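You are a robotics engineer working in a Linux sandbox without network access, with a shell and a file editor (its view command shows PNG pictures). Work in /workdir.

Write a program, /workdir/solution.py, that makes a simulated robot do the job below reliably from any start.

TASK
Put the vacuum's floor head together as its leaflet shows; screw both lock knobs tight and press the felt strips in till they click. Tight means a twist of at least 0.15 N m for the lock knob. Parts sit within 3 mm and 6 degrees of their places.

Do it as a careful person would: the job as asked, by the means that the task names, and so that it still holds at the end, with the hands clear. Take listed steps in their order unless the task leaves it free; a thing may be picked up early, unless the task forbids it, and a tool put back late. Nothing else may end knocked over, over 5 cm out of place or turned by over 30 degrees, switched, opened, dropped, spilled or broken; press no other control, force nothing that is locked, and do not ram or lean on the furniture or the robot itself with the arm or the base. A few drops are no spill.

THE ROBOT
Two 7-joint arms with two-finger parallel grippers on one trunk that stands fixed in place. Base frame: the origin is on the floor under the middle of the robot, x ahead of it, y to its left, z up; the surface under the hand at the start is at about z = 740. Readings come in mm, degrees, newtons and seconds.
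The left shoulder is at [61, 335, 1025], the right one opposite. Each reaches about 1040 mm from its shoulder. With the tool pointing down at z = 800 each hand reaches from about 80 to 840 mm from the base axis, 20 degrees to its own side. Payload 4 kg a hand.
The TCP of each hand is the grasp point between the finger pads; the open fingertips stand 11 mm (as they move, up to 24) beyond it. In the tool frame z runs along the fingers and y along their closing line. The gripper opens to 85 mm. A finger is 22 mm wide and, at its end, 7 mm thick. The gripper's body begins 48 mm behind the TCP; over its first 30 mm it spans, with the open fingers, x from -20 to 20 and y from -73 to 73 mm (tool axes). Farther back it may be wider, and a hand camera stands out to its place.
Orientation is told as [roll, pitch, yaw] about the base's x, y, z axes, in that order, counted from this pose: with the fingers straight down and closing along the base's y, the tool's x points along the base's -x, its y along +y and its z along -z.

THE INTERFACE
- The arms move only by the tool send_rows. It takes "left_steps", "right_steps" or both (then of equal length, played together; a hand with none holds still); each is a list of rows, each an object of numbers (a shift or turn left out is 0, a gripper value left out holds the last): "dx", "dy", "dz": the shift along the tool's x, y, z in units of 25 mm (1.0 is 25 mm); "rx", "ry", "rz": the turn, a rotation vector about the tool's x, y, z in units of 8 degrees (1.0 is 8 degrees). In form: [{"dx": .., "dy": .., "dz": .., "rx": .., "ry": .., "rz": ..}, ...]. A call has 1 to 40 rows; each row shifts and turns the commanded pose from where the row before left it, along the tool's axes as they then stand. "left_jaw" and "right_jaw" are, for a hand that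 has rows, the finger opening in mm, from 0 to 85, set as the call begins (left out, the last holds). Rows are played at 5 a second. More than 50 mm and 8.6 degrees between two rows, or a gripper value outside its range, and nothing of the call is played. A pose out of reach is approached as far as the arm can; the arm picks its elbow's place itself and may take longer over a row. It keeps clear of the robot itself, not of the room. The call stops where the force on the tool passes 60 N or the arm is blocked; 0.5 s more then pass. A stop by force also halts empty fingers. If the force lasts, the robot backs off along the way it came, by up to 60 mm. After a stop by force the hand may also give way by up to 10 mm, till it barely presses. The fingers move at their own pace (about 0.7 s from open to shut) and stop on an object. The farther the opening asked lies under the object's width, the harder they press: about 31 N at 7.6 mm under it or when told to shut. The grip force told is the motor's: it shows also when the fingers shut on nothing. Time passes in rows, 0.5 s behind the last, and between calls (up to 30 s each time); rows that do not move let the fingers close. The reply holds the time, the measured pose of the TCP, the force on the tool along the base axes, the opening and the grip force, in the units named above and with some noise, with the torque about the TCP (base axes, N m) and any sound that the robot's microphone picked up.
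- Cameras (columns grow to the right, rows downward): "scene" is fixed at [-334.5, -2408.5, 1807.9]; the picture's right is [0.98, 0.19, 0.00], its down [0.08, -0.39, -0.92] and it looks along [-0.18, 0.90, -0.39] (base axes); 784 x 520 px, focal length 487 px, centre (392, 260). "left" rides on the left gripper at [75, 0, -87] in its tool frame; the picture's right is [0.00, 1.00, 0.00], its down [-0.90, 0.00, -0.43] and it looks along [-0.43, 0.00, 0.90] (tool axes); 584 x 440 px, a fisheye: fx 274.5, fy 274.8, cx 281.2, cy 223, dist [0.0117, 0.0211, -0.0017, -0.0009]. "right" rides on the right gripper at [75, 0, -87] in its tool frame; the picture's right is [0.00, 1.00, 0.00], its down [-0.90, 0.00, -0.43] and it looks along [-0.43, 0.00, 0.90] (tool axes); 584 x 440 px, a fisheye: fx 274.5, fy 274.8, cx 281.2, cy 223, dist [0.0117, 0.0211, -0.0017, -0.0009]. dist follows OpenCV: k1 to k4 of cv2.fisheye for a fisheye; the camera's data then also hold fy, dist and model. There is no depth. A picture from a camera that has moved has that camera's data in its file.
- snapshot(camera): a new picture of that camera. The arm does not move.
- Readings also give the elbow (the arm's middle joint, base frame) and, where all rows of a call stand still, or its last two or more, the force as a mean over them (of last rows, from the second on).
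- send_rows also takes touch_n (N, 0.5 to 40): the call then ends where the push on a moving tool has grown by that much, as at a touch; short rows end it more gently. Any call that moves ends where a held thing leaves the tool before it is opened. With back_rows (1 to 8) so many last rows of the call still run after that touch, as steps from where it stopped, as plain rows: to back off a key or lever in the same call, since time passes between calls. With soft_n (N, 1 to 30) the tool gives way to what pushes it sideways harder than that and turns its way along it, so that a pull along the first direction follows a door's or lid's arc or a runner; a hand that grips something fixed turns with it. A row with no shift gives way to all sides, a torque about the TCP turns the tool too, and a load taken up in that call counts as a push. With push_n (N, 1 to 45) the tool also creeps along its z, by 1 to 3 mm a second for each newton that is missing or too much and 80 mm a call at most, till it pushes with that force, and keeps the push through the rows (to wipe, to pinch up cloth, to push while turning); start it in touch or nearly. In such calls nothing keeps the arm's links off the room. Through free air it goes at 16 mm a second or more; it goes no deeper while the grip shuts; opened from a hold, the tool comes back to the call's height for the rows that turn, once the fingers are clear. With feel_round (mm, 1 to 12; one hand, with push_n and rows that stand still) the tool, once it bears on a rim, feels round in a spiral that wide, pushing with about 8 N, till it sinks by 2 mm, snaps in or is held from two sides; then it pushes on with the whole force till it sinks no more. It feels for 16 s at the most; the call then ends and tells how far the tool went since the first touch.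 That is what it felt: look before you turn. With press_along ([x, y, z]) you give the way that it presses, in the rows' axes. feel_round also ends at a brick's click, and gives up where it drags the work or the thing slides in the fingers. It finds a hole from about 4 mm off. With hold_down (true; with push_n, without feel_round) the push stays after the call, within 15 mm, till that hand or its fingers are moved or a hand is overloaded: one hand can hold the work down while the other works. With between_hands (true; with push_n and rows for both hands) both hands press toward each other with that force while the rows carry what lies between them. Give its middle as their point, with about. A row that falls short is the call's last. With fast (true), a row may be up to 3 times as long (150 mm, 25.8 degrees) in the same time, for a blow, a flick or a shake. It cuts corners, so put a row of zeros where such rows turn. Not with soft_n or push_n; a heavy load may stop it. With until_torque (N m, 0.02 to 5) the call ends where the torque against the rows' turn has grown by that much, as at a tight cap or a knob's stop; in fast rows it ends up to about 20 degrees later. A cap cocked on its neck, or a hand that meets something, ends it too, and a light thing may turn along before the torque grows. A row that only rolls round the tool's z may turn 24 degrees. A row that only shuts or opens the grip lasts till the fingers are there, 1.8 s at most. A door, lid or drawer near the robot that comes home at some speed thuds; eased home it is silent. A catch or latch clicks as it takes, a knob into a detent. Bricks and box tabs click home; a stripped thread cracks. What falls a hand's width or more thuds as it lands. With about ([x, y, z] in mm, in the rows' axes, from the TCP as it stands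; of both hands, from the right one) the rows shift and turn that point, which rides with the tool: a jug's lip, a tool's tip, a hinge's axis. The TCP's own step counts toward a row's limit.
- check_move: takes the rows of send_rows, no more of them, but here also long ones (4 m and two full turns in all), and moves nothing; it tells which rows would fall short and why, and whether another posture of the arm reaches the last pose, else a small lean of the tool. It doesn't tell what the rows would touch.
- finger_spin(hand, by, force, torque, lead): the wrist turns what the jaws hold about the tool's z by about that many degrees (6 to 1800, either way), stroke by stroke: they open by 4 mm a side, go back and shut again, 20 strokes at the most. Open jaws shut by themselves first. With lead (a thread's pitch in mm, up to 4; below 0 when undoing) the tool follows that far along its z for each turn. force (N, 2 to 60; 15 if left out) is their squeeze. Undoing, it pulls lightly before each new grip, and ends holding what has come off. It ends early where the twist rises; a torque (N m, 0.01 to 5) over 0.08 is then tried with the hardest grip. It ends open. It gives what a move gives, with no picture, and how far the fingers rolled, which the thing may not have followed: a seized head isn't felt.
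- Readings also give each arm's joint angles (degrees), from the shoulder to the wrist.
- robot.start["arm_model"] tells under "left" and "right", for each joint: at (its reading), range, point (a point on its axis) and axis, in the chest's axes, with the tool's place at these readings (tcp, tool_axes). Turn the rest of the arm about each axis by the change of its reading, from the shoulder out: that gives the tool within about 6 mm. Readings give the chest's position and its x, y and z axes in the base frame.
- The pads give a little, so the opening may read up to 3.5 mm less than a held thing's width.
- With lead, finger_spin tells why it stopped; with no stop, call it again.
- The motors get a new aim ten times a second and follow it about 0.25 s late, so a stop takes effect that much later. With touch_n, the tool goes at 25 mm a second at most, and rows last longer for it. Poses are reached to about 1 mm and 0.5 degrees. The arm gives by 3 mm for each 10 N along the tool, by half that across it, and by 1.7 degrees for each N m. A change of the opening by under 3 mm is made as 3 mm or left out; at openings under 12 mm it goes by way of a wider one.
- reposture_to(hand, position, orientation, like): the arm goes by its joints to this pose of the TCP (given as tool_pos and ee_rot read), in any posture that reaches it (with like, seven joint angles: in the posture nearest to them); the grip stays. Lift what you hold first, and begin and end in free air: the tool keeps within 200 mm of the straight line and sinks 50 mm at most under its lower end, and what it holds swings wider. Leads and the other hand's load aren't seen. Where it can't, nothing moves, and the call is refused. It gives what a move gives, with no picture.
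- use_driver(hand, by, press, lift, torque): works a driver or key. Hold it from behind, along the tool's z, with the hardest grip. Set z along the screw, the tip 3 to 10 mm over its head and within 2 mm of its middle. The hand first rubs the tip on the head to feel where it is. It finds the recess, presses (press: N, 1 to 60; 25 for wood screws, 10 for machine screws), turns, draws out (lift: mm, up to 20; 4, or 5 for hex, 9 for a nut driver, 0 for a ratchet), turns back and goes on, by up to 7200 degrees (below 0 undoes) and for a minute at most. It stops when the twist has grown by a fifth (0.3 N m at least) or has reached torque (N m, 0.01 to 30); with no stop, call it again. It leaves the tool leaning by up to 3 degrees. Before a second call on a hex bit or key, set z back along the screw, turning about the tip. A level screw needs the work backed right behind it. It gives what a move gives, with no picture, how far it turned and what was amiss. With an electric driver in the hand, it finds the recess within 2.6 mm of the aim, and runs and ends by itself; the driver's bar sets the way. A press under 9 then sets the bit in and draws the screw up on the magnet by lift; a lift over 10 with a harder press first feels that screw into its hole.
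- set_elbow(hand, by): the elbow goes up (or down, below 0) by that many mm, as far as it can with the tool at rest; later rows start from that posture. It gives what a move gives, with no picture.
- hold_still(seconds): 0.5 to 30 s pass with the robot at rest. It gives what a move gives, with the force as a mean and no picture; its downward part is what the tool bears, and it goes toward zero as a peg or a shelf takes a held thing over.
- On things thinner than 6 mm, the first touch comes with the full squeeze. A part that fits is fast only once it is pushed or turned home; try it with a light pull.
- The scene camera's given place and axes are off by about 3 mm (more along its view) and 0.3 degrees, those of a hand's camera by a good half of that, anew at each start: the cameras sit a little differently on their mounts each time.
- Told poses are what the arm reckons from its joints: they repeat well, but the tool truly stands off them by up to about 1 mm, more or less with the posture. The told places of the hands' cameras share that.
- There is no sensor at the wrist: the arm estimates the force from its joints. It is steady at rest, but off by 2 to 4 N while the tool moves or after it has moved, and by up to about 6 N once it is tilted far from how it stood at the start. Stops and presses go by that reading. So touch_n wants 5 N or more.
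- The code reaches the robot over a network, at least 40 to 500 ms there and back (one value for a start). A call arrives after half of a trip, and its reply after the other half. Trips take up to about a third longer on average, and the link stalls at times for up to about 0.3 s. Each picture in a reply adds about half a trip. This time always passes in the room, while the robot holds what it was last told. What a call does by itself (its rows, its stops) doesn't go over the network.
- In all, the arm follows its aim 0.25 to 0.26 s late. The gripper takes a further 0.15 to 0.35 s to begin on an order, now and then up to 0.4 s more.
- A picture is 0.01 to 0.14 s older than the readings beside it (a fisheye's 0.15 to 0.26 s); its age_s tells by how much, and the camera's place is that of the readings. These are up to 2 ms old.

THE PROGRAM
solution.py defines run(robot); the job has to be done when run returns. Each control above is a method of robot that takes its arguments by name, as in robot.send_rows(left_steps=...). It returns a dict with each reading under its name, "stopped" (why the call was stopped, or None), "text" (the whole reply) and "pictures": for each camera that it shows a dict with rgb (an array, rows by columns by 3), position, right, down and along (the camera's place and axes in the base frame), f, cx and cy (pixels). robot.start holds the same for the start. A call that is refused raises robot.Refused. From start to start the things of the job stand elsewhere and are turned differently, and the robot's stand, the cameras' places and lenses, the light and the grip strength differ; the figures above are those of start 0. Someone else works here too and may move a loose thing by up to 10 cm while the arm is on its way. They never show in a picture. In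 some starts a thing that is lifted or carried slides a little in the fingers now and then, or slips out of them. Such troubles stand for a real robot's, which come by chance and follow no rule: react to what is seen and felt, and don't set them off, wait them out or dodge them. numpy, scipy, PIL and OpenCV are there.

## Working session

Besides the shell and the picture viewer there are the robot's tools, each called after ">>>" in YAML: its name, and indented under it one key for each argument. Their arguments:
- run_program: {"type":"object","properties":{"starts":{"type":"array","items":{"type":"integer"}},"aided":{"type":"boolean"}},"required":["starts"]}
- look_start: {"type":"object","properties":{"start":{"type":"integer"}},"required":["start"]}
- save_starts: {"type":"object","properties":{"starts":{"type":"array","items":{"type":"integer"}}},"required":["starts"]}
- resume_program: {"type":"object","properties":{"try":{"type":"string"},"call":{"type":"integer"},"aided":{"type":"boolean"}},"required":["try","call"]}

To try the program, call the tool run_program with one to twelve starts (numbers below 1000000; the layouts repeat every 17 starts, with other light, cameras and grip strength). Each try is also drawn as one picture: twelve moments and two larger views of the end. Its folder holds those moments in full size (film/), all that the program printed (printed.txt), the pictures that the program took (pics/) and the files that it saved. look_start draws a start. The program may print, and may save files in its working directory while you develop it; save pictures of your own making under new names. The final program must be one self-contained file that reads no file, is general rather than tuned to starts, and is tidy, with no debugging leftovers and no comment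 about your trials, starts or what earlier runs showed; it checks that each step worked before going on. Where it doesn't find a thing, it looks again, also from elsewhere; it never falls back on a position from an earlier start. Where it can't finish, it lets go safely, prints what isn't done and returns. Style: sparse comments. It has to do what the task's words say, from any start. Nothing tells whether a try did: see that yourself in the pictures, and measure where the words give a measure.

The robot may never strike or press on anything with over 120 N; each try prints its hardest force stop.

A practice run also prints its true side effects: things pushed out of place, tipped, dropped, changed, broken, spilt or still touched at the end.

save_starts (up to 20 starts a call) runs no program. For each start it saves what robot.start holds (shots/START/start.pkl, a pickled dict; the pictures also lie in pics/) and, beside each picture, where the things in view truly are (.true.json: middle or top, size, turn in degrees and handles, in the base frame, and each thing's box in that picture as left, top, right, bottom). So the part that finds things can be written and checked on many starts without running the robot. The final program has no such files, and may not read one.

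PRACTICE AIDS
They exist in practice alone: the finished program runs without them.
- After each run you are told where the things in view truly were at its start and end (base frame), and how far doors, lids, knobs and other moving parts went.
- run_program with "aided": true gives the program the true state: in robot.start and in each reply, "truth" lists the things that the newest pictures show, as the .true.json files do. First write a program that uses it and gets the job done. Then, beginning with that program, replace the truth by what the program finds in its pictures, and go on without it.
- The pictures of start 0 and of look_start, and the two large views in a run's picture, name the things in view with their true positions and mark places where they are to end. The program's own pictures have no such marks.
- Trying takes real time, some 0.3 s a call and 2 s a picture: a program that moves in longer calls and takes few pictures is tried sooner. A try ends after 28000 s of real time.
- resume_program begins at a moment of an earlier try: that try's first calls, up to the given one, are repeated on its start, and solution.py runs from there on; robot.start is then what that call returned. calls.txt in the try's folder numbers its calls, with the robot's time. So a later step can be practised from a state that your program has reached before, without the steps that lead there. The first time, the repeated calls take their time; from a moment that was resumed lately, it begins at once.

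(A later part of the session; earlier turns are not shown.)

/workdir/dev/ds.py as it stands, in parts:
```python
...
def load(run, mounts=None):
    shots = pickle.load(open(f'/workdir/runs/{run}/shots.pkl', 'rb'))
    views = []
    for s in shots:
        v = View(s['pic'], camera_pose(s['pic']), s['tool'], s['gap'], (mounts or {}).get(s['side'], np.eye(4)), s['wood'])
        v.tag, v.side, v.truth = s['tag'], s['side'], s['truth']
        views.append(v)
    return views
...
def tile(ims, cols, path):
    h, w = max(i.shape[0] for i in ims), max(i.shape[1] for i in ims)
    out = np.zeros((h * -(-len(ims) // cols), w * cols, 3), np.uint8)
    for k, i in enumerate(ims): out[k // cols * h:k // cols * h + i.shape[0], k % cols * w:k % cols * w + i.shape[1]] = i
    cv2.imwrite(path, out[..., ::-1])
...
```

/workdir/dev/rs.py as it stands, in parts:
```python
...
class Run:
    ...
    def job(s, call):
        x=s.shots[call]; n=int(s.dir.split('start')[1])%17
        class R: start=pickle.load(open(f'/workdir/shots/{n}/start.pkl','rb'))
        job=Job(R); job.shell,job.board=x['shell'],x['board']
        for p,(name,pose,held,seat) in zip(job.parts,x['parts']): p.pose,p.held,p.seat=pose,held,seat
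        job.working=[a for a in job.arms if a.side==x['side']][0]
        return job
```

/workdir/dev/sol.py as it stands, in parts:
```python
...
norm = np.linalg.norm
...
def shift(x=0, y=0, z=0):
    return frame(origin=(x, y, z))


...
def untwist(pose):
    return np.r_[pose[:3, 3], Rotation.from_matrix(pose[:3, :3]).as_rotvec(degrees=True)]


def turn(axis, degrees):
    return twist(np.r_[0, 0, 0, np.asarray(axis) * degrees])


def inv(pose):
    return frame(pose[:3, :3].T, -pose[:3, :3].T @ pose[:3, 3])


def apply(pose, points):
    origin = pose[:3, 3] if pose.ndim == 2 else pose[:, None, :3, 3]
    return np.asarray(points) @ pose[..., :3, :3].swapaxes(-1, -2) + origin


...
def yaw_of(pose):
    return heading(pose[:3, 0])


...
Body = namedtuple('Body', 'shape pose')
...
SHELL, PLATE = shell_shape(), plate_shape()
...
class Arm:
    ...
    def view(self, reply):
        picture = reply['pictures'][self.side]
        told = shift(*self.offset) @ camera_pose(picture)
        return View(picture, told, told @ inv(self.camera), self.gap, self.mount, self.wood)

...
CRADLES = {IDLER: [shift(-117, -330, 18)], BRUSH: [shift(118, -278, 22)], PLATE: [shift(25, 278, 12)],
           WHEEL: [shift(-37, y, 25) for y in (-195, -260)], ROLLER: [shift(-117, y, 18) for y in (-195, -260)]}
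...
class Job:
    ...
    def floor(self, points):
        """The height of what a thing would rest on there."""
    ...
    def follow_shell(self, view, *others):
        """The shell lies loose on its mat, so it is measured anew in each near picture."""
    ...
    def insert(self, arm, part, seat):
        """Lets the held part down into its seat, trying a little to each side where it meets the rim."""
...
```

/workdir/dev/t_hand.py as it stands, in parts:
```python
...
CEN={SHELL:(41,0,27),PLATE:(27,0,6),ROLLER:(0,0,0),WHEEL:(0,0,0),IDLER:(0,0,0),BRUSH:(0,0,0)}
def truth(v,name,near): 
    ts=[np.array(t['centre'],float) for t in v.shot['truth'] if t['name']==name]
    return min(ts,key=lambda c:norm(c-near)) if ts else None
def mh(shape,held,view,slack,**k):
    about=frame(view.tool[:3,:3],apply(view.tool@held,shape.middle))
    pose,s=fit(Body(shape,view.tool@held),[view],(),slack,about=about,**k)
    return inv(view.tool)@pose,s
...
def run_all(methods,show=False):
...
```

```bash
cd /workdir/dev; cat > t_hand2.py <<'E'
from t_hand import *
def follow(job,part,v1,held,zs=0.4):
    job.shell=shift(z=job.board[2,3]-job.shell[2,3])@job.shell
    if part.shape is not PLATE: job.follow_shell(v1,Body(part.shape,v1.tool@held))
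def floored(job,part,v0,held):
    pose=v0.tool@held
    if part.shape in CRADLES: dz=(job.board@CRADLES[part.shape][0])[2,3]-pose[2,3]
    else:
        p=apply(pose,part.shape.edge_points); dz=job.floor(p.mean(0))-np.percentile(p[:,2],3)
    DZ[part.name].append(dz)
    return inv(v0.tool)@shift(z=dz*(abs(dz)<2.5))@pose
DZ=collections.defaultdict(list)
def make(anchor,second):
    def m(job,part,v0,v1,held):
        if anchor: held=floored(job,part,v0,held)
        g,_=mh(part.shape,held,v0,(2,1,.02,.5,.7,.7))
        if second=='diff':
            L=(.4,.5,1.2,.5,1.5,.7); seen,_=mh(part.shape,g,v0,L); now,_=mh(part.shape,g,v1,L); held=now@inv(seen)@g
        elif second=='keep': held=g
        else: held,_=mh(part.shape,g,v1,second)
        follow(job,part,v1,held); return held
    return m
if __name__=='__main__':
    res=run_all(dict(fixz=make(0,(1,1,.02,.5,1.5,.7)),fixz_a=make(1,(1,1,.02,.5,1.5,.7)),diff=make(0,'diff'),diff_a=make(1,'diff'),keep_a=make(1,'keep')),True)
    for k,v in DZ.items(): print(k,np.median(v),np.std(np.clip(v,-2.5,2.5)))
E
time python3 t_hand2.py | grep -v "^   [0-9]"
```

```text
== fixz 96 world rms [0.55 0.64 0.77] tool mean [-0.23 -0.01  0.37] sd [0.63 0.52 0.68]
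   brush motor 11 tool [-1.11 -0.35  0.72] [0.35 0.25 1.05] world [-0.4  -0.97 -0.72]
   rear wheel 20 tool [0.04 0.2  0.05] [0.55 0.44 0.36] world [ 0.02 -0.32 -0.05]
   suction throat 9 tool [-0.33 -0.02  0.42] [0.43 0.24 0.58] world [-0.15 -0.01 -0.42]
   idler gear 9 tool [-0.22  0.34  0.83] [0.51 0.53 0.38] world [-0.22 -0.34 -0.83]
   bearing block 15 tool [-0.11 -0.01  0.07] [0.41 0.28 0.53] world [-0.07 -0.16 -0.08]
   brush roll 6 tool [-0.16 -0.17  0.61] [0.19 0.45 0.46] world [-0.17 -0.17 -0.61]
   front roller 5 tool [ 0.23 -0.25  0.54] [0.79 0.54 0.41] world [-0.43 -0.16 -0.54]
   sole plate 4 tool [-0.15 -0.03 -0.73] [0.47 0.33 0.46] world [-0.21  0.22  0.73]
   lock knob 9 tool [-0.49 -0.07  0.42] [0.55 0.87 0.37] world [-0.05  0.53 -0.42]
   felt strip 8 tool [ 0.05 -0.15  0.87] [0.75 0.67 0.59] world [ 0.09 -0.35 -0.87]
== fixz_a 96 world rms [0.53 0.61 0.54] tool mean [-0.15 -0.01  0.19] sd [0.59 0.53 0.5 ]
   brush motor 11 tool [-0.94 -0.36  0.4 ] [0.37 0.27 0.92] world [-0.4  -0.86 -0.41]
   rear wheel 20 tool [ 0.1   0.2  -0.05] [0.45 0.44 0.36] world [ 0.08 -0.32  0.05]
   suction throat 9 tool [-0.13 -0.02  0.16] [0.18 0.23 0.25] world [-0.07 -0.01 -0.16]
   idler gear 9 tool [0.03 0.34 0.24] [0.56 0.53 0.31] world [ 0.03 -0.34 -0.25]
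   bearing block 15 tool [-0.1  -0.01  0.05] [0.38 0.28 0.4 ] world [-0.07 -0.14 -0.05]
   brush roll 6 tool [-0.24 -0.08  0.06] [0.18 0.45 0.26] world [-0.09 -0.24 -0.07]
   front roller 5 tool [ 0.59 -0.22 -0.03] [0.61 0.52 0.38] world [-0.41 -0.14  0.03]
   sole plate 4 tool [-0.3  -0.14  0.46] [0.47 0.58 0.06] world [-0.53  0.16 -0.46]
   lock knob 9 tool [-0.52 -0.06  0.47] [0.52 0.88 0.38] world [ 0.03  0.57 -0.47]
   felt strip 8 tool [ 0.03 -0.15  0.54] [0.7  0.66 0.45] world [ 0.1  -0.41 -0.54]
== diff 96 world rms [0.55 0.66 0.8 ] tool mean [-0.15 -0.03  0.25] sd [0.66 0.52 0.76]
   brush motor 11 tool [-1.09 -0.35  0.7 ] [0.46 0.25 1.16] world [-0.41 -1.05 -0.7 ]
   rear wheel 20 tool [ 0.17  0.15 -0.25] [0.6  0.45 0.59] world [ 0.15 -0.31  0.25]
   suction throat 9 tool [-0.03 -0.01  0.04] [0.45 0.22 0.83] world [ 0.09 -0.03 -0.04]
   idler gear 9 tool [-0.1   0.25  0.62] [0.55 0.58 0.35] world [-0.09 -0.25 -0.63]
   bearing block 15 tool [-0.08 -0.03  0.01] [0.41 0.29 0.39] world [-0.05 -0.16 -0.01]
   brush roll 6 tool [-0.13 -0.1   0.57] [0.25 0.51 0.51] world [-0.1  -0.14 -0.57]
   front roller 5 tool [ 0.27 -0.31  0.62] [0.51 0.46 0.31] world [-0.2  -0.22 -0.62]
   sole plate 4 tool [-0.15 -0.03 -0.65] [0.46 0.34 0.48] world [-0.23  0.23  0.65]
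   lock knob 9 tool [-0.47 -0.08  0.42] [0.59 0.89 0.39] world [-0.05  0.53 -0.42]
   felt strip 8 tool [ 0.09 -0.14  0.95] [0.81 0.67 0.41] world [ 0.09 -0.26 -0.95]
== diff_a 96 world rms [0.55 0.6  0.62] tool mean [-0.09 -0.03  0.06] sd [0.61 0.53 0.61]
   brush motor 11 tool [-0.91 -0.35  0.36] [0.48 0.26 1.05] world [-0.41 -0.91 -0.36]
   rear wheel 20 tool [ 0.24  0.15 -0.36] [0.51 0.45 0.61] world [ 0.22 -0.3   0.37]
   suction throat 9 tool [ 0.12 -0.   -0.2 ] [0.18 0.22 0.34] world [ 0.11 -0.04  0.2 ]
   idler gear 9 tool [0.13 0.26 0.06] [0.64 0.57 0.43] world [ 0.13 -0.26 -0.06]
   bearing block 15 tool [-0.07 -0.03 -0.01] [0.4  0.29 0.32] world [-0.05 -0.14  0.01]
   brush roll 6 tool [-0.26 -0.05 -0.19] [0.21 0.5  0.23] world [-0.05 -0.26  0.19]
   front roller 5 tool [ 0.56 -0.29  0.13] [0.42 0.46 0.32] world [-0.23 -0.19 -0.13]
   sole plate 4 tool [-0.3  -0.15  0.52] [0.44 0.55 0.05] world [-0.51  0.15 -0.52]
   lock knob 9 tool [-0.49 -0.08  0.46] [0.55 0.89 0.32] world [ 0.03  0.57 -0.46]
   felt strip 8 tool [ 0.01 -0.13  0.58] [0.61 0.66 0.22] world [ 0.09 -0.28 -0.58]
== keep_a 96 world rms [0.55 0.64 0.54] tool mean [-0.13 -0.01  0.19] sd [0.65 0.53 0.5 ]
   brush motor 11 tool [-1.06 -0.27  0.4 ] [0.43 0.3  0.92] world [-0.35 -1.02 -0.4 ]
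   rear wheel 20 tool [ 0.21  0.2  -0.05] [0.53 0.49 0.36] world [ 0.2  -0.35  0.06]
   suction throat 9 tool [-0.   -0.01  0.16] [0.25 0.24 0.25] world [ 0.2  -0.08 -0.16]
   idler gear 9 tool [0.18 0.19 0.24] [0.67 0.61 0.31] world [ 0.18 -0.19 -0.25]
   bearing block 15 tool [-0.22 -0.02  0.05] [0.38 0.26 0.4 ] world [ 0.02 -0.18 -0.05]
   brush roll 6 tool [-0.22 -0.05  0.06] [0.2  0.5  0.26] world [-0.05 -0.23 -0.07]
   front roller 5 tool [ 0.68 -0.18 -0.03] [0.35 0.5  0.38] world [-0.17 -0.2   0.03]
   sole plate 4 tool [-0.28 -0.12  0.47] [0.44 0.53 0.06] world [-0.5   0.2  -0.47]
   lock knob 9 tool [-0.44 -0.08  0.47] [0.55 0.86 0.38] world [ 0.03  0.54 -0.47]
   felt strip 8 tool [-0.04 -0.06  0.54] [0.69 0.67 0.45] world [ 0.07 -0.34 -0.54]
brush motor 0.24558844297587257 1.1980249705443413
rear wheel -0.1583740985689701 1.1545821823938192
suction throat 0.26250631692994375 0.6494923215743568
idler gear 0.5900173410067282 0.40779702554818786
bearing block 0.06160012440727769 0.7141609118386512
brush roll 0.47863999518119726 0.3213485628805844
front roller 0.9510592516609222 0.577787552357427
sole plate -1.1893912804200681 0.430008167564446
lock knob -0.14932149391336225 0.3422796443085192
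felt strip 0.32681350244223495 0.3932100346312074
real	1m10.206s
user	1m10.201s
sys	0m0.190s
```

```bash
cd /workdir/dev; cat > t_seat.py <<'E'
from t_hand import *
g=collections.defaultdict(dict)
for d in sorted(glob.glob('/workdir/runs/01[034]_start*')):
    if not os.path.exists(d+'/shots.pkl'): continue
    for s in pickle.load(open(d+'/shots.pkl','rb')):
        sh=[t for t in s['truth'] if 'shell' in t['name']]
        if not sh or s['shell'] is None: continue
        T=shift(*sh[0]['centre'])@turn(Z,yaw_of(s['shell']))@shift(-41,0,-27)
        for name,pose,held,seat in s['parts']:
            if seat is None: continue
            shape=SHAPES[name]; c=apply(seat,CEN.get(shape,shape.middle))
            ts=[apply(inv(T),t['centre'])-c for t in s['truth'] if t['name']==name]
            if ts and min(map(norm,ts))<4: g[name,int(seat[1,3])][d]=min(ts,key=norm)
for k,v in g.items(): v=np.array(list(v.values())); print(k,len(v),v.mean(0),v.std(0),v.min(0)[:2],v.max(0)[:2])
E
python3 t_seat.py
```

```text
('suction throat', 0) 13 [ 0.06 -0.18 -0.4 ] [0.62 0.52 0.  ] [-1.  -1.1] [1.01 0.76]
('brush motor', -62) 13 [0.32 0.44 0.5 ] [0.4  0.54 0.  ] [-0.29 -0.41] [1.03 1.12]
('idler gear', -94) 13 [0.22 0.21 0.5 ] [0.53 0.53 0.  ] [-0.54 -0.47] [1.17 1.29]
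('bearing block', -110) 12 [ 0.42  0.08 -0.45] [0.48 0.54 0.  ] [-0.35 -0.76] [1.36 1.26]
('bearing block', 110) 11 [ 0.13  0.16 -0.45] [0.88 0.71 0.  ] [-1.14 -0.76] [1.94 1.48]
('brush roll', 0) 10 [0.41 0.44 0.5 ] [0.67 1.19 0.  ] [-1.   -1.98] [1.09 2.28]
('rear wheel', -38) 10 [-0.15  0.1   0.2 ] [0.69 0.44 0.  ] [-1.12 -0.82] [1.35 0.59]
('rear wheel', 38) 8 [ 0.01 -0.26  0.2 ] [0.81 0.38 0.  ] [-1.14 -0.82] [1.32 0.5 ]
('front roller', -70) 8 [-0.14 -0.36  0.4 ] [0.45 0.87 0.  ] [-0.73 -1.18] [0.77 1.77]
('front roller', 70) 8 [0.02 0.02 0.4 ] [0.56 0.95 0.  ] [-0.89 -1.18] [0.68 1.76]
('sole plate', 0) 7 [-0.  -0.3  0. ] [0.76 0.65 0.  ] [-1.01 -1.14] [1.01 0.85]
('lock knob', -100) 7 [0.09 0.   1.1 ] [0.5  0.08 0.  ] [-0.62 -0.15] [1.09 0.09]
('lock knob', 100) 7 [-0.24  0.01  1.1 ] [0.22 0.07 0.  ] [-0.68 -0.11] [-0.03  0.09]
('felt strip', -58) 7 [ 0.2  -0.31  1.49] [0.79 0.63 0.35] [-0.78 -1.25] [1.65 0.75]
('felt strip', 58) 4 [-0.13 -0.06  1.35] [0.71 0.49 0.  ] [-0.74 -0.56] [1.06 0.75]
```

```bash
cd /workdir/dev; cat > t_hand3.py <<'E'
from t_hand2 import *
L=(.4,.5,1.2,.5,2,.7)
STARTS=[(0,0,0)]+[(0,z,0) for z in (-2.5,2.5,5,7.5)]+[(0,0,r) for r in (-6,6)]+[(0,3,r) for r in (-6,6)]+[(x,0,0) for x in (-3,3)]
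runs={}
for c in cases:
    r=runs[c['run']]=runs.get(c['run']) or Run(c['run'])
    v0=r.view(c['calls'][0]); job=r.job(c['calls'][1]); part=job.parts[c['k']]
    held=floored(job,part,v0,v0.shot['parts'][c['k']][2]); g,s0=mh(part.shape,held,v0,(2,1,.02,.5,.7,.7)); seen,s0=mh(part.shape,g,v0,L)
    t0=truth(v0,part.name,v0.tool[:3,3])
    for call in c['calls'][1:4]:
        v=r.view(call); t=truth(v,part.name,v.tool[:3,3])
        true=apply(inv(v.tool),t)-apply(inv(v0.tool),t0) if t is not None and t0 is not None else np.zeros(3)
        res=[mh(part.shape,shift(x,0,z)@turn(Y,ry)@g,v,L) for x,z,ry in STARTS]
        k=int(np.argmax([s for _,s in res]))
        d=lambda h: np.r_[apply(h,part.shape.middle)-apply(seen,part.shape.middle),untwist(h@inv(seen))[4]]
        if res[k][1]-res[0][1]>0.025 or norm(true)>1.9 or norm(d(res[0][0])[:3])>1.3 or res[0][1]<s0-.12:
            print(c['run'][-2:],call,part.name[-6:],'s0 %.2f'%s0,'true',true.round(1),'| first %.2f'%res[0][1],d(res[0][0]).round(1),'| best %.2f'%res[k][1],STARTS[k],d(res[k][0]).round(1))
E
time python3 t_hand3.py
```

```text
34 330  wheel s0 0.53 true [-0.  -0.2 -0.1] | first 0.40 [ 0.  -0.  -0.1  0. ] | best 0.40 (0, 0, 0) [ 0.  -0.  -0.1  0. ]
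34 337  wheel s0 0.53 true [-0.3 -0.4 -0. ] | first 0.39 [ 0.  -0.1 -0.2  0. ] | best 0.39 (0, 0, 0) [ 0.  -0.1 -0.2  0. ]
48 441  wheel s0 0.81 true [-0.1 -0.9 -0.1] | first 0.74 [ 0.1  0.  -0.1 -0. ] | best 0.77 (0, -2.5, 0) [ 0.3  0.  -0.5 -0. ]
48 446  wheel s0 0.81 true [-0.3 -0.6  0.2] | first 0.71 [ 0.   0.1 -0.  -0. ] | best 0.75 (0, -2.5, 0) [ 0.3  0.1 -0.5 -0. ]
53 187  motor s0 0.68 true [0.1 2.  0.4] | first 0.70 [ 0.4 -0.1 -0.2  0.6] | best 0.71 (0, 3, -6) [-1.3 -0.3  2.3 -3.4]
56 133  motor s0 0.68 true [-0.1  0.9  2.9] | first 0.42 [ 0.5 -0.1 -0.3 -0.1] | best 0.65 (0, 5, 0) [ 0.1 -0.   3.9 -1.1]
56 142  motor s0 0.68 true [-0.2  0.2  2.9] | first 0.43 [ 0.6 -0.1 -0.2  0.1] | best 0.68 (0, 5, 0) [ 0.1 -0.   3.9 -1. ]
56 151  motor s0 0.68 true [-0.7  0.6  2.8] | first 0.43 [ 0.6 -0.1 -0.   0.5] | best 0.63 (0, 5, 0) [ 0.1 -0.1  3.8 -0.8]
56 539 k knob s0 0.50 true [ 0.9  0.3 -0.5] | first 0.58 [-0.2 -0.1 -0.3 -1.6] | best 0.69 (0, 3, -6) [-2.4 -0.1  2.3 -5.4]
56 575 k knob s0 0.66 true [0.3 0.3 0.4] | first 0.61 [ 0.  -0.1  0.1  0.3] | best 0.69 (0, 3, -6) [-2.4 -0.1  2.8 -4.1]
57 241 r gear s0 0.66 true [ 0.4  0.8 -0.3] | first 0.75 [-0.1  0.3 -0.3  0. ] | best 0.86 (0, -2.5, 0) [ 0.2  0.2 -1.1  0. ]
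57 464 h roll s0 0.56 true [-0.   0.5 -0.1] | first 0.52 [-0.   0.  -0.5 -0.3] | best 0.55 (0, 2.5, 0) [ 0.2 -0.1  1.1  0.6]
57 497  wheel s0 0.82 true [0.1 0.1 0.1] | first 0.64 [-0.1 -0.1 -0.4  0. ] | best 0.64 (0, 0, 0) [-0.1 -0.1 -0.4  0. ]
57 542  wheel s0 0.80 true [-0.3  0.8  1. ] | first 0.62 [-0. -0. -1.  0.] | best 0.64 (0, -2.5, 0) [ 0.1 -0.  -1.6  0. ]
57 551  wheel s0 0.80 true [-0.2  0.8  0.5] | first 0.66 [-0.1 -0.1 -1.   0. ] | best 0.68 (0, -2.5, 0) [ 0.1 -0.  -1.4  0. ]
57 560  wheel s0 0.80 true [0.1 0.4 0.1] | first 0.66 [-0.1  0.  -0.9  0. ] | best 0.68 (0, -2.5, 0) [ 0.1 -0.  -1.5  0. ]
59 154 throat s0 0.76 true [-2.  -0.4 -0.4] | first 0.75 [ 0.3  0.1 -0.2  0.6] | best 0.75 (0, 0, 0) [ 0.3  0.1 -0.2  0.6]
59 520  block s0 0.85 true [-0.7 -1.6  0. ] | first 0.70 [ 0.2  0.2 -0.3 -0.1] | best 0.70 (0, 0, 0) [ 0.2  0.2 -0.3 -0.1]
59 590  wheel s0 0.83 true [-1.1 -0.   0.3] | first 0.65 [ 0.1 -0.2 -0.3  0. ] | best 0.66 (0, -2.5, 0) [ 0.3 -0.2 -1.2  0. ]
59 627  wheel s0 0.81 true [0.7 0.3 0. ] | first 0.67 [ 0.1 -0.2 -0.5  0. ] | best 0.67 (0, -2.5, 0) [ 0.3 -0.2 -1.   0. ]
60 177 r gear s0 0.75 true [-0.5  0.2  0.1] | first 0.81 [-0.1  0.3 -0.3  0. ] | best 0.84 (0, -2.5, 0) [ 0.2  0.3 -1.3  0. ]
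60 246  block s0 0.80 true [ 1.6 -1.9  0.4] | first 0.76 [ 0.1 -0.1 -0.1 -0.1] | best 0.76 (0, 0, 0) [ 0.1 -0.1 -0.1 -0.1]
60 282 h roll s0 0.60 true [ 2.5 -1.4 -0.3] | first 0.56 [ 0.  -0.2  0.4  0.4] | best 0.57 (0, -2.5, 0) [-0.3 -0.1 -1.   1.4]
60 292 h roll s0 0.60 true [ 2.  -1.3 -2.8] | first 0.45 [ 0.  -0.1  0.8  4. ] | best 0.48 (0, 3, 6) [ 1.7 -0.3  2.3  6.7]
60 302 h roll s0 0.60 true [ 2.1 -1.3 -2.9] | first 0.41 [ 0.1 -0.2  0.8  4.5] | best 0.44 (0, 0, 6) [ 1.8 -0.3 -0.4  7.9]
61 132  motor s0 0.57 true [-0.7  0.4 -0.4] | first 0.62 [ 0.3 -0.1 -0.8  2. ] | best 0.67 (0, 3, -6) [-2.  -0.3  3.1 -3.9]
61 165 r gear s0 0.77 true [-0.5  0.4  0.2] | first 0.77 [-0.1  0.2 -0.5  0. ] | best 0.81 (0, -2.5, 0) [ 0.2  0.2 -1.5  0. ]
61 334  wheel s0 0.80 true [-0.6  0.7 -0.4] | first 0.60 [ 0.1 -0.1 -1.1  0. ] | best 0.65 (0, -2.5, 0) [ 0.3 -0.1 -1.7  0. ]
61 370 roller s0 0.71 true [-0.4 -0.5 -0.2] | first 0.88 [-0.  -0.2 -0.1  0. ] | best 0.92 (0, -2.5, 0) [ 0.3 -0.2 -0.6  0. ]
61 403 roller s0 0.69 true [-0.8  0.2  0.4] | first 0.81 [-0.   0.  -0.2 -0. ] | best 0.85 (0, -2.5, 0) [ 0.3  0.  -0.7 -0. ]
61 477 k knob s0 0.55 true [ 0.3 -0.5 -0.2] | first 0.53 [ 0.  -0.1  0.3  0.9] | best 0.61 (0, 3, -6) [-2.3 -0.   3.1 -4.4]
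61 514 k knob s0 0.57 true [-0.2 -0.1 -0.3] | first 0.50 [ 0.   0.1 -0.   0.1] | best 0.58 (0, 3, -6) [-2.5  0.1  2.8 -5.3]
64 163  motor s0 0.75 true [0.1 0.5 0.1] | first 0.74 [ 0.3  0.1 -0.1  0.5] | best 0.77 (0, 2.5, 0) [ 0.1  0.1  0.7 -1.8]
64 172  motor s0 0.75 true [ 0.   0.1 -0.2] | first 0.74 [ 0.3  0.  -0.2  0.3] | best 0.79 (0, 2.5, 0) [ 0.   0.   0.7 -1.9]
64 205 r gear s0 0.51 true [-0.5 -0.4  0.4] | first 0.69 [-0.  -0.  -0.4  0. ] | best 0.87 (0, 0, -6) [-2.8  0.1  1.7 -6. ]
65 100 throat s0 0.81 true [ 3.3 -1.2 -0.4] | first 0.82 [ 0.2  0.1 -0.1 -0.2] | best 0.82 (0, 0, 0) [ 0.2  0.1 -0.1 -0.2]
65 229  motor s0 0.72 true [-0.8 -3.4 -0.1] | first 0.58 [-0.   0.   0.4 -0.5] | best 0.60 (0, 2.5, 0) [-0.2  0.1  1.2  0. ]
65 525  wheel s0 0.85 true [1.2 0.5 0.5] | first 0.77 [ 0.1 -0.1 -0.4  0. ] | best 0.81 (0, -2.5, 0) [ 0.3 -0.1 -0.9  0. ]
65 645  wheel s0 0.79 true [-1.1  0.1  0.6] | first 0.74 [-0.   0.2 -0.  -0. ] | best 0.77 (0, -2.5, 0) [ 0.2  0.1 -0.5  0. ]
65 657  wheel s0 0.79 true [-0.3  0.5 -0.2] | first 0.74 [-0.   0.1 -0.  -0. ] | best 0.79 (0, -2.5, 0) [ 0.2  0.1 -0.5  0. ]
65 786  wheel s0 0.83 true [0.5 0.6 0.3] | first 0.75 [ 0.  -0.1 -0.4  0. ] | best 0.80 (0, -2.5, 0) [ 0.3 -0.1 -0.9  0. ]
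65 798  wheel s0 0.83 true [0.4 0.8 0.2] | first 0.76 [ 0.1 -0.  -0.4  0. ] | best 0.79 (0, -2.5, 0) [ 0.3 -0.1 -1.   0. ]
65 903  wheel s0 0.85 true [-3.1  2.2 -0.1] | first 0.79 [ 0.1 -0.  -0.5  0. ] | best 0.80 (0, -2.5, 0) [ 0.3 -0.  -0.9  0. ]
65 915  wheel s0 0.85 true [-2.9  2.6 -0. ] | first 0.79 [ 0.  -0.1 -0.4  0. ] | best 0.80 (0, -2.5, 0) [ 0.2 -0.1 -0.8  0. ]
65 927  wheel s0 0.85 true [-3.3  2.2 -0.2] | first 0.82 [ 0.  -0.1 -0.5  0. ] | best 0.82 (0, -2.5, 0) [ 0.2 -0.  -0.9  0. ]
65 1020  wheel s0 0.83 true [-0.1  0.6 -0.1] | first 0.77 [-0.1 -0.1 -0.6  0. ] | best 0.81 (0, -2.5, 0) [ 0.1 -0.1 -1.   0. ]
65 1206 k knob s0 0.66 true [-0.5  1.8  0. ] | first 0.65 [-0.1 -0.1  0.   0.1] | best 0.68 (0, 3, -6) [-2.3 -0.1  2.5 -3.9]
65 1215 k knob s0 0.66 true [-0.2  2.   0.3] | first 0.61 [ 0.  -0.1 -0.1  0.2] | best 0.69 (0, 3, -6) [-2.3 -0.1  2.5 -3.9]
65 1281 k knob s0 0.63 true [-1.3 -0.5  0.1] | first 0.62 [-0.2  0.2  0.1 -0.5] | best 0.72 (0, 3, -6) [-2.4  0.   2.6 -4.8]
65 1290 k knob s0 0.63 true [-1.1 -0.1 -0.4] | first 0.62 [-0.2  0.1  0.2 -0. ] | best 0.70 (0, 3, -6) [-2.4  0.   2.6 -4.6]
65 1348 k knob s0 0.65 true [ 1.7 -1.7  0.7] | first 0.60 [-0.   0.1  0.1  0.2] | best 0.69 (0, 3, -6) [-2.3  0.1  2.7 -4. ]
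65 1385  strip s0 0.73 true [2.4 0.2 0. ] | first 0.83 [-0.3 -0.1 -0.3  2.3] | best 0.83 (0, 0, 0) [-0.3 -0.1 -0.3  2.3]
65 1426  strip s0 0.95 true [ 0.8 -1.5  0.5] | first 0.82 [ 0.1 -0.  -0.2  0.6] | best 0.82 (0, 0, 0) [ 0.1 -0.  -0.2  0.6]
66 210  motor s0 0.70 true [1.2 0.2 0. ] | first 0.65 [ 0.  -0.   0.2  0.1] | best 0.71 (0, 2.5, 0) [-0.1 -0.   0.8 -2.1]
66 341 h roll s0 0.61 true [ 0.  -1.   0.1] | first 0.55 [-0.2  0.1 -0.6  0.2] | best 0.60 (0, -2.5, 0) [-0.3  0.2 -2.2 -0.8]
66 583 k knob s0 0.56 true [-0.1 -0.1  0.6] | first 0.50 [-0.1 -0.   0.1  0. ] | best 0.56 (0, 3, -6) [-2.3  0.1  2.7 -4.7]
66 649 k knob s0 0.56 true [-0.8 -0.3 -0.2] | first 0.62 [ 0.  -0.  -0.3 -0.5] | best 0.69 (0, 3, -6) [-2.2  0.   2.3 -4.4]
real	0m14.140s
user	0m14.063s
sys	0m0.232s
```

```bash
cd /workdir/runs; awk '{n=substr($1,2)+0} n>=236 && n<=246' 014_start53/trace.txt | cut -c1-260; awk '{n=substr($1,2)+0} n>=236 && n<=243' 014_start53/log.txt | cut -c1-330; grep -h "reply" 01[34]_*/log.txt | sed 's/^#[0-9]* t[0-9]*//; s/[0-9][0-9.]*/N/g' | sort | uniq -c | sort -rn | cut -c1-330 | head -20
```

```text
#237 right 32 to [365.26  90.9  837.79] aim [0. 0. 0.] at [0.43 0.79 0.11] [ 0.06  0.06 -0.  ] lag [0. 0. 0.] F [-0.4 -0.1  0.2] q [57.6, 47.2, 7.1, 75.1, -5.5, 68.0, -146.3] 
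#240 right 16 to [277.43 120.69 825.58] aim [ 5.75 -1.21 27.73] at [ 5.75 -1.21 27.73] [ 2.92  1.01 -2.83] lag [0. 0. 0.] F [-2.8  0.6  1.3] q [89.5, 52.6, 8.9, 77.5, 31.2, 75.6, -125.9] 
#242 right 7 to [266.45 131.48 875.13] aim [0. 0. 0.] at [-0.07  0.51  0.08] [ 0.11  0.06 -0.03] lag [0. 0. 0.] F [-2.6 -0.3  0.9] q [84.0, 52.1, -4.9, 73.6, 38.9, 84.2, -131.0] 
#243 right 23 to [568.16  33.27 914.86] aim [0. 0. 0.] at [-0.87 -0.49  0.04] [ 0.22 -0.03 -0.04] lag [0. 0. 0.] F [-1.1  0.3 -0.1] q [18.3, 56.5, -47.5, 53.6, 38.2, 82.5, 53.0] 
#246 right 22 to [536.26  72.22 914.86] aim [0. 0. 0.] at [-0.27 -0.63  0.64] [ 0.29 -0.3  -0.14] lag [0. 0. 0.] F [-0.3 -0.3  0.2] q [32.2, 50.3, -19.2, 54.8, 15.0, 76.5, -80.3] 
#236 t480 refined bearing block @[374.1  64.4 745.7] y69.4 err[-0.26 -0.49 -0.29] dyaw 42.4 tilt 90/90 true[358, 71, 746] (0.87 0.74 4264.49)
#239 t489 searched bearing block @[374.1  64.2 745.6] y69.3 err[-0.18 -0.62 -0.42] dyaw 42.3 tilt 90/90 true[358, 71, 746] (0.88 0.76 6658.90)
#239 t489 plan bearing block False right 22 28 45.84 45.00 [  0.    18.51  49.01 -35.18 -35.18 -84.92] [423.76  69.14 748.92]
#240 t498 TROUBLE the right hand cannot get there: it found no way there; nothing moved
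     25     reply finger_spin ['fingers rolled: N', 'strokes: N']
     20     reply finger_spin ['fingers rolled: N', 'strokes: N', 'stopped: the twist at the wrist rose to the torque asked for']
     11     reply send_rows ['heard: snap']
      1     reply send_rows ['the left forearm leant on something, up to N N']
      1     reply finger_spin ['fingers rolled: N', 'strokes: N', 'stopped: the grip shut on nothing']
```

```bash
cd /workdir/runs; grep -B4 -A2 "leant" 01[34]_*/log.txt | cut -c1-250; f=$(grep -l leant 01[34]_*/log.txt | xargs dirname); n=$(grep leant $f/log.txt | cut -d' ' -f1 | tr -d '#'); awk -v k=$n '{n=substr($1,2)+0} n>=k-4 && n<=k+3' $f/trace.txt | cut -c1-250
```

```text
013_start40/log.txt-#204 t482 ==== GO idler gear real 558
013_start40/log.txt-#211 t503 refined idler gear @[ 331.6 -319.1  768.9] y0.8 err[-0.35  0.86 -0.14] dyaw 0.8 tilt 0/15 true[332, -320, 769] (0.76 0.73 1098.29)
013_start40/log.txt-#211 t503 plan idler gear True left 5.80 11.80 0.03 0.00 [-6.  0. 31.  0. -0.  0.] [454.77 -82.34 777.76]
013_start40/log.txt-#214 t514 before grip idler gear @[ 332.3 -318.9  768.9] y0.5 err[ 0.31  1.14 -0.12] dyaw 0.5 tilt 0/15 true[332, -320, 769] 0.70 0.87 [0.72 0.32]
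013_start40/log.txt:#216 t522    reply send_rows ['the left forearm leant on something, up to 9 N']
013_start40/log.txt-#221 t528 at grip [ 0.29 -0.02 -1.38 -0.04  0.    0.14] None
013_start40/log.txt-#222 t530 gripped 6.00 37.00 [-2.   2.3 -0.7] [ 0.19  0.18 -1.28 -0.04  0.    0.14]awk: fatal: cannot open file `013_start40/trace.txt' for reading: No such file or directory
```

```bash
cd /workdir/runs; grep -n -A3 "def park" 013_start40/solution.py; sed -n '205,225p' 013_start40/calls.txt; ls 013_start40/film; grep -c "leant" */log.txt | grep -v ":0"; cat 013_start40/printed.txt | tail -5
```

```text
1212:    def park(self, arm):
1213-        arm.travel(tool_pose((380, arm.out * 430, 1020), 90 * arm.out), 915)
1214-
1215-    def height(self, arm):
205 488.7 s send_rows
206 494.6 s send_rows
207 496.4 s hold_still
208 496.7 s snapshot
209 501.5 s send_rows
210 503.3 s hold_still
211 503.6 s snapshot
212 512.5 s send_rows
213 514.4 s hold_still
214 514.6 s snapshot
215 517.7 s send_rows
216 522.4 s send_rows
217 523.4 s send_rows
218 524.4 s send_rows
219 525.4 s send_rows
220 526.4 s send_rows
221 527.8 s send_rows
222 530.0 s send_rows
223 531.6 s send_rows
224 535.9 s send_rows
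225 537.6 s hold_still
00_0s.png
01_51s.png
02_90s.png
03_158s.png
04_257s.png
05_404s.png
06_561s.png
07_812s.png
08_952s.png
09_1187s.png
10_1495s.png
11_1825s.png
013_start40/log.txt:1
Trying again: no grip reaches the felt strip
Trying again: no grip reaches the felt strip
Trying again: no grip reaches the felt strip
Trying again: no grip reaches the felt strip
Stopped: the felt strip could not be put in. Not done: felt strip
```

View /workdir/runs/013_start40/film.png

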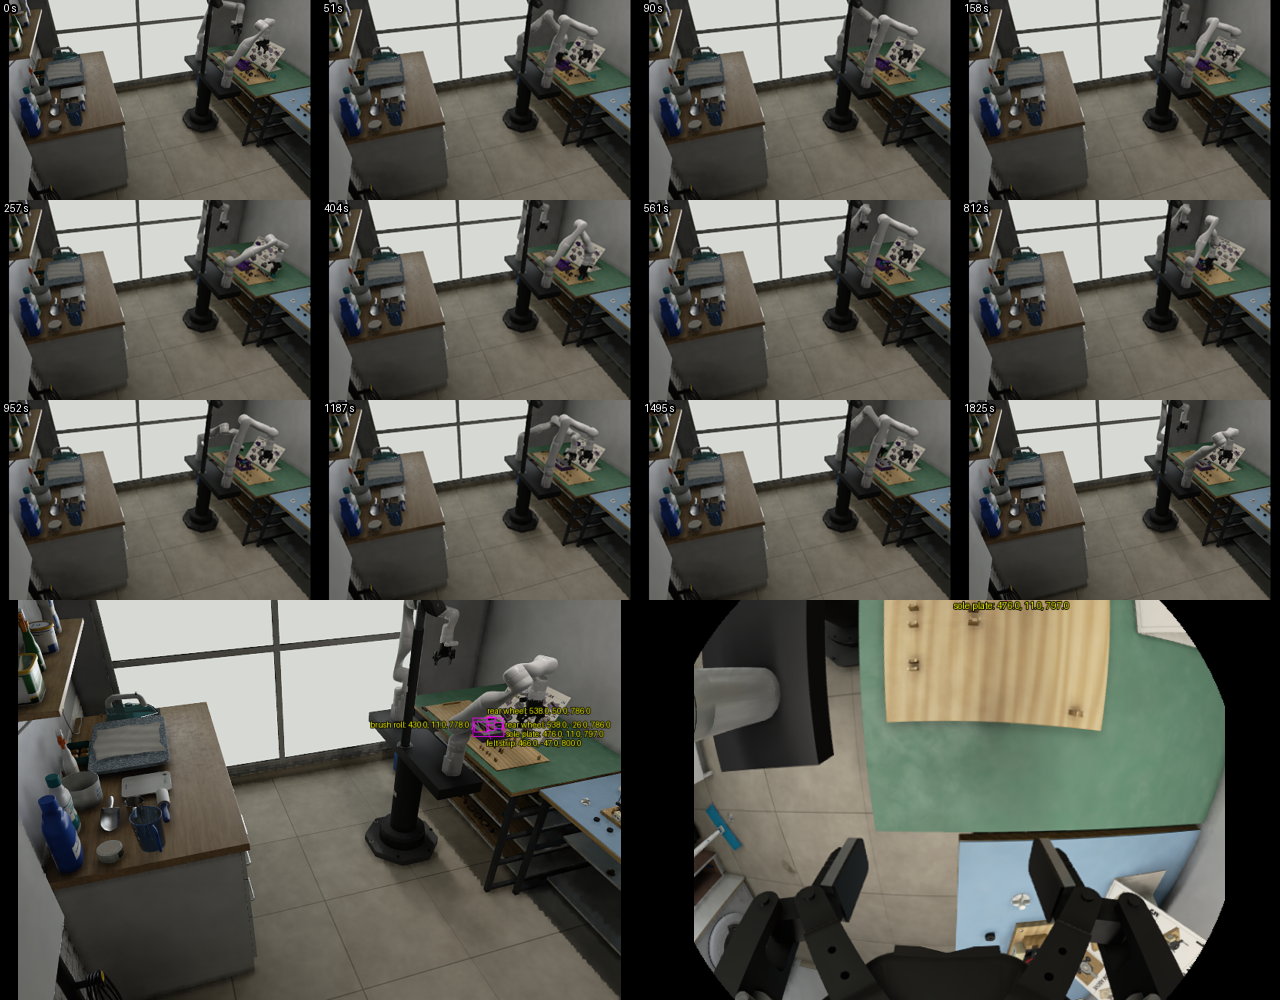

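```bash
cd /workdir/dev; cat > /tmp/v.py <<'E'
import sys; sys.path.insert(0,'/workdir/dev')
from ds import *
ims=[]
for n in range(17):
    s=pickle.load(open(f'/workdir/shots/{n}/start.pkl','rb')); p=s['pictures']['scene']; im=p['rgb'].copy()
    def pr(x):
        d=np.array(x,float)-p['position']; z=d@p['along']; return (int(p['cx']+p['f']*(d@p['right'])/z),int(p['cy']+p['f']*(d@p['down'])/z))
    for o in (1,-1):
        cv2.line(im,pr((230,o*600,1000)),pr((230,o*600,1350)),(255,0,0),2); cv2.line(im,pr((230,o*600,0)),pr((230,o*600,1000)),(255,255,0),1)
    c=pr((250,0,800)); ims.append(cv2.getRectSubPix(im,(330,330),(float(c[0]),float(c[1]))))
tile(ims,5,'/tmp/a.png')
E
python3 /tmp/v.py
```

```text
(no output)
```

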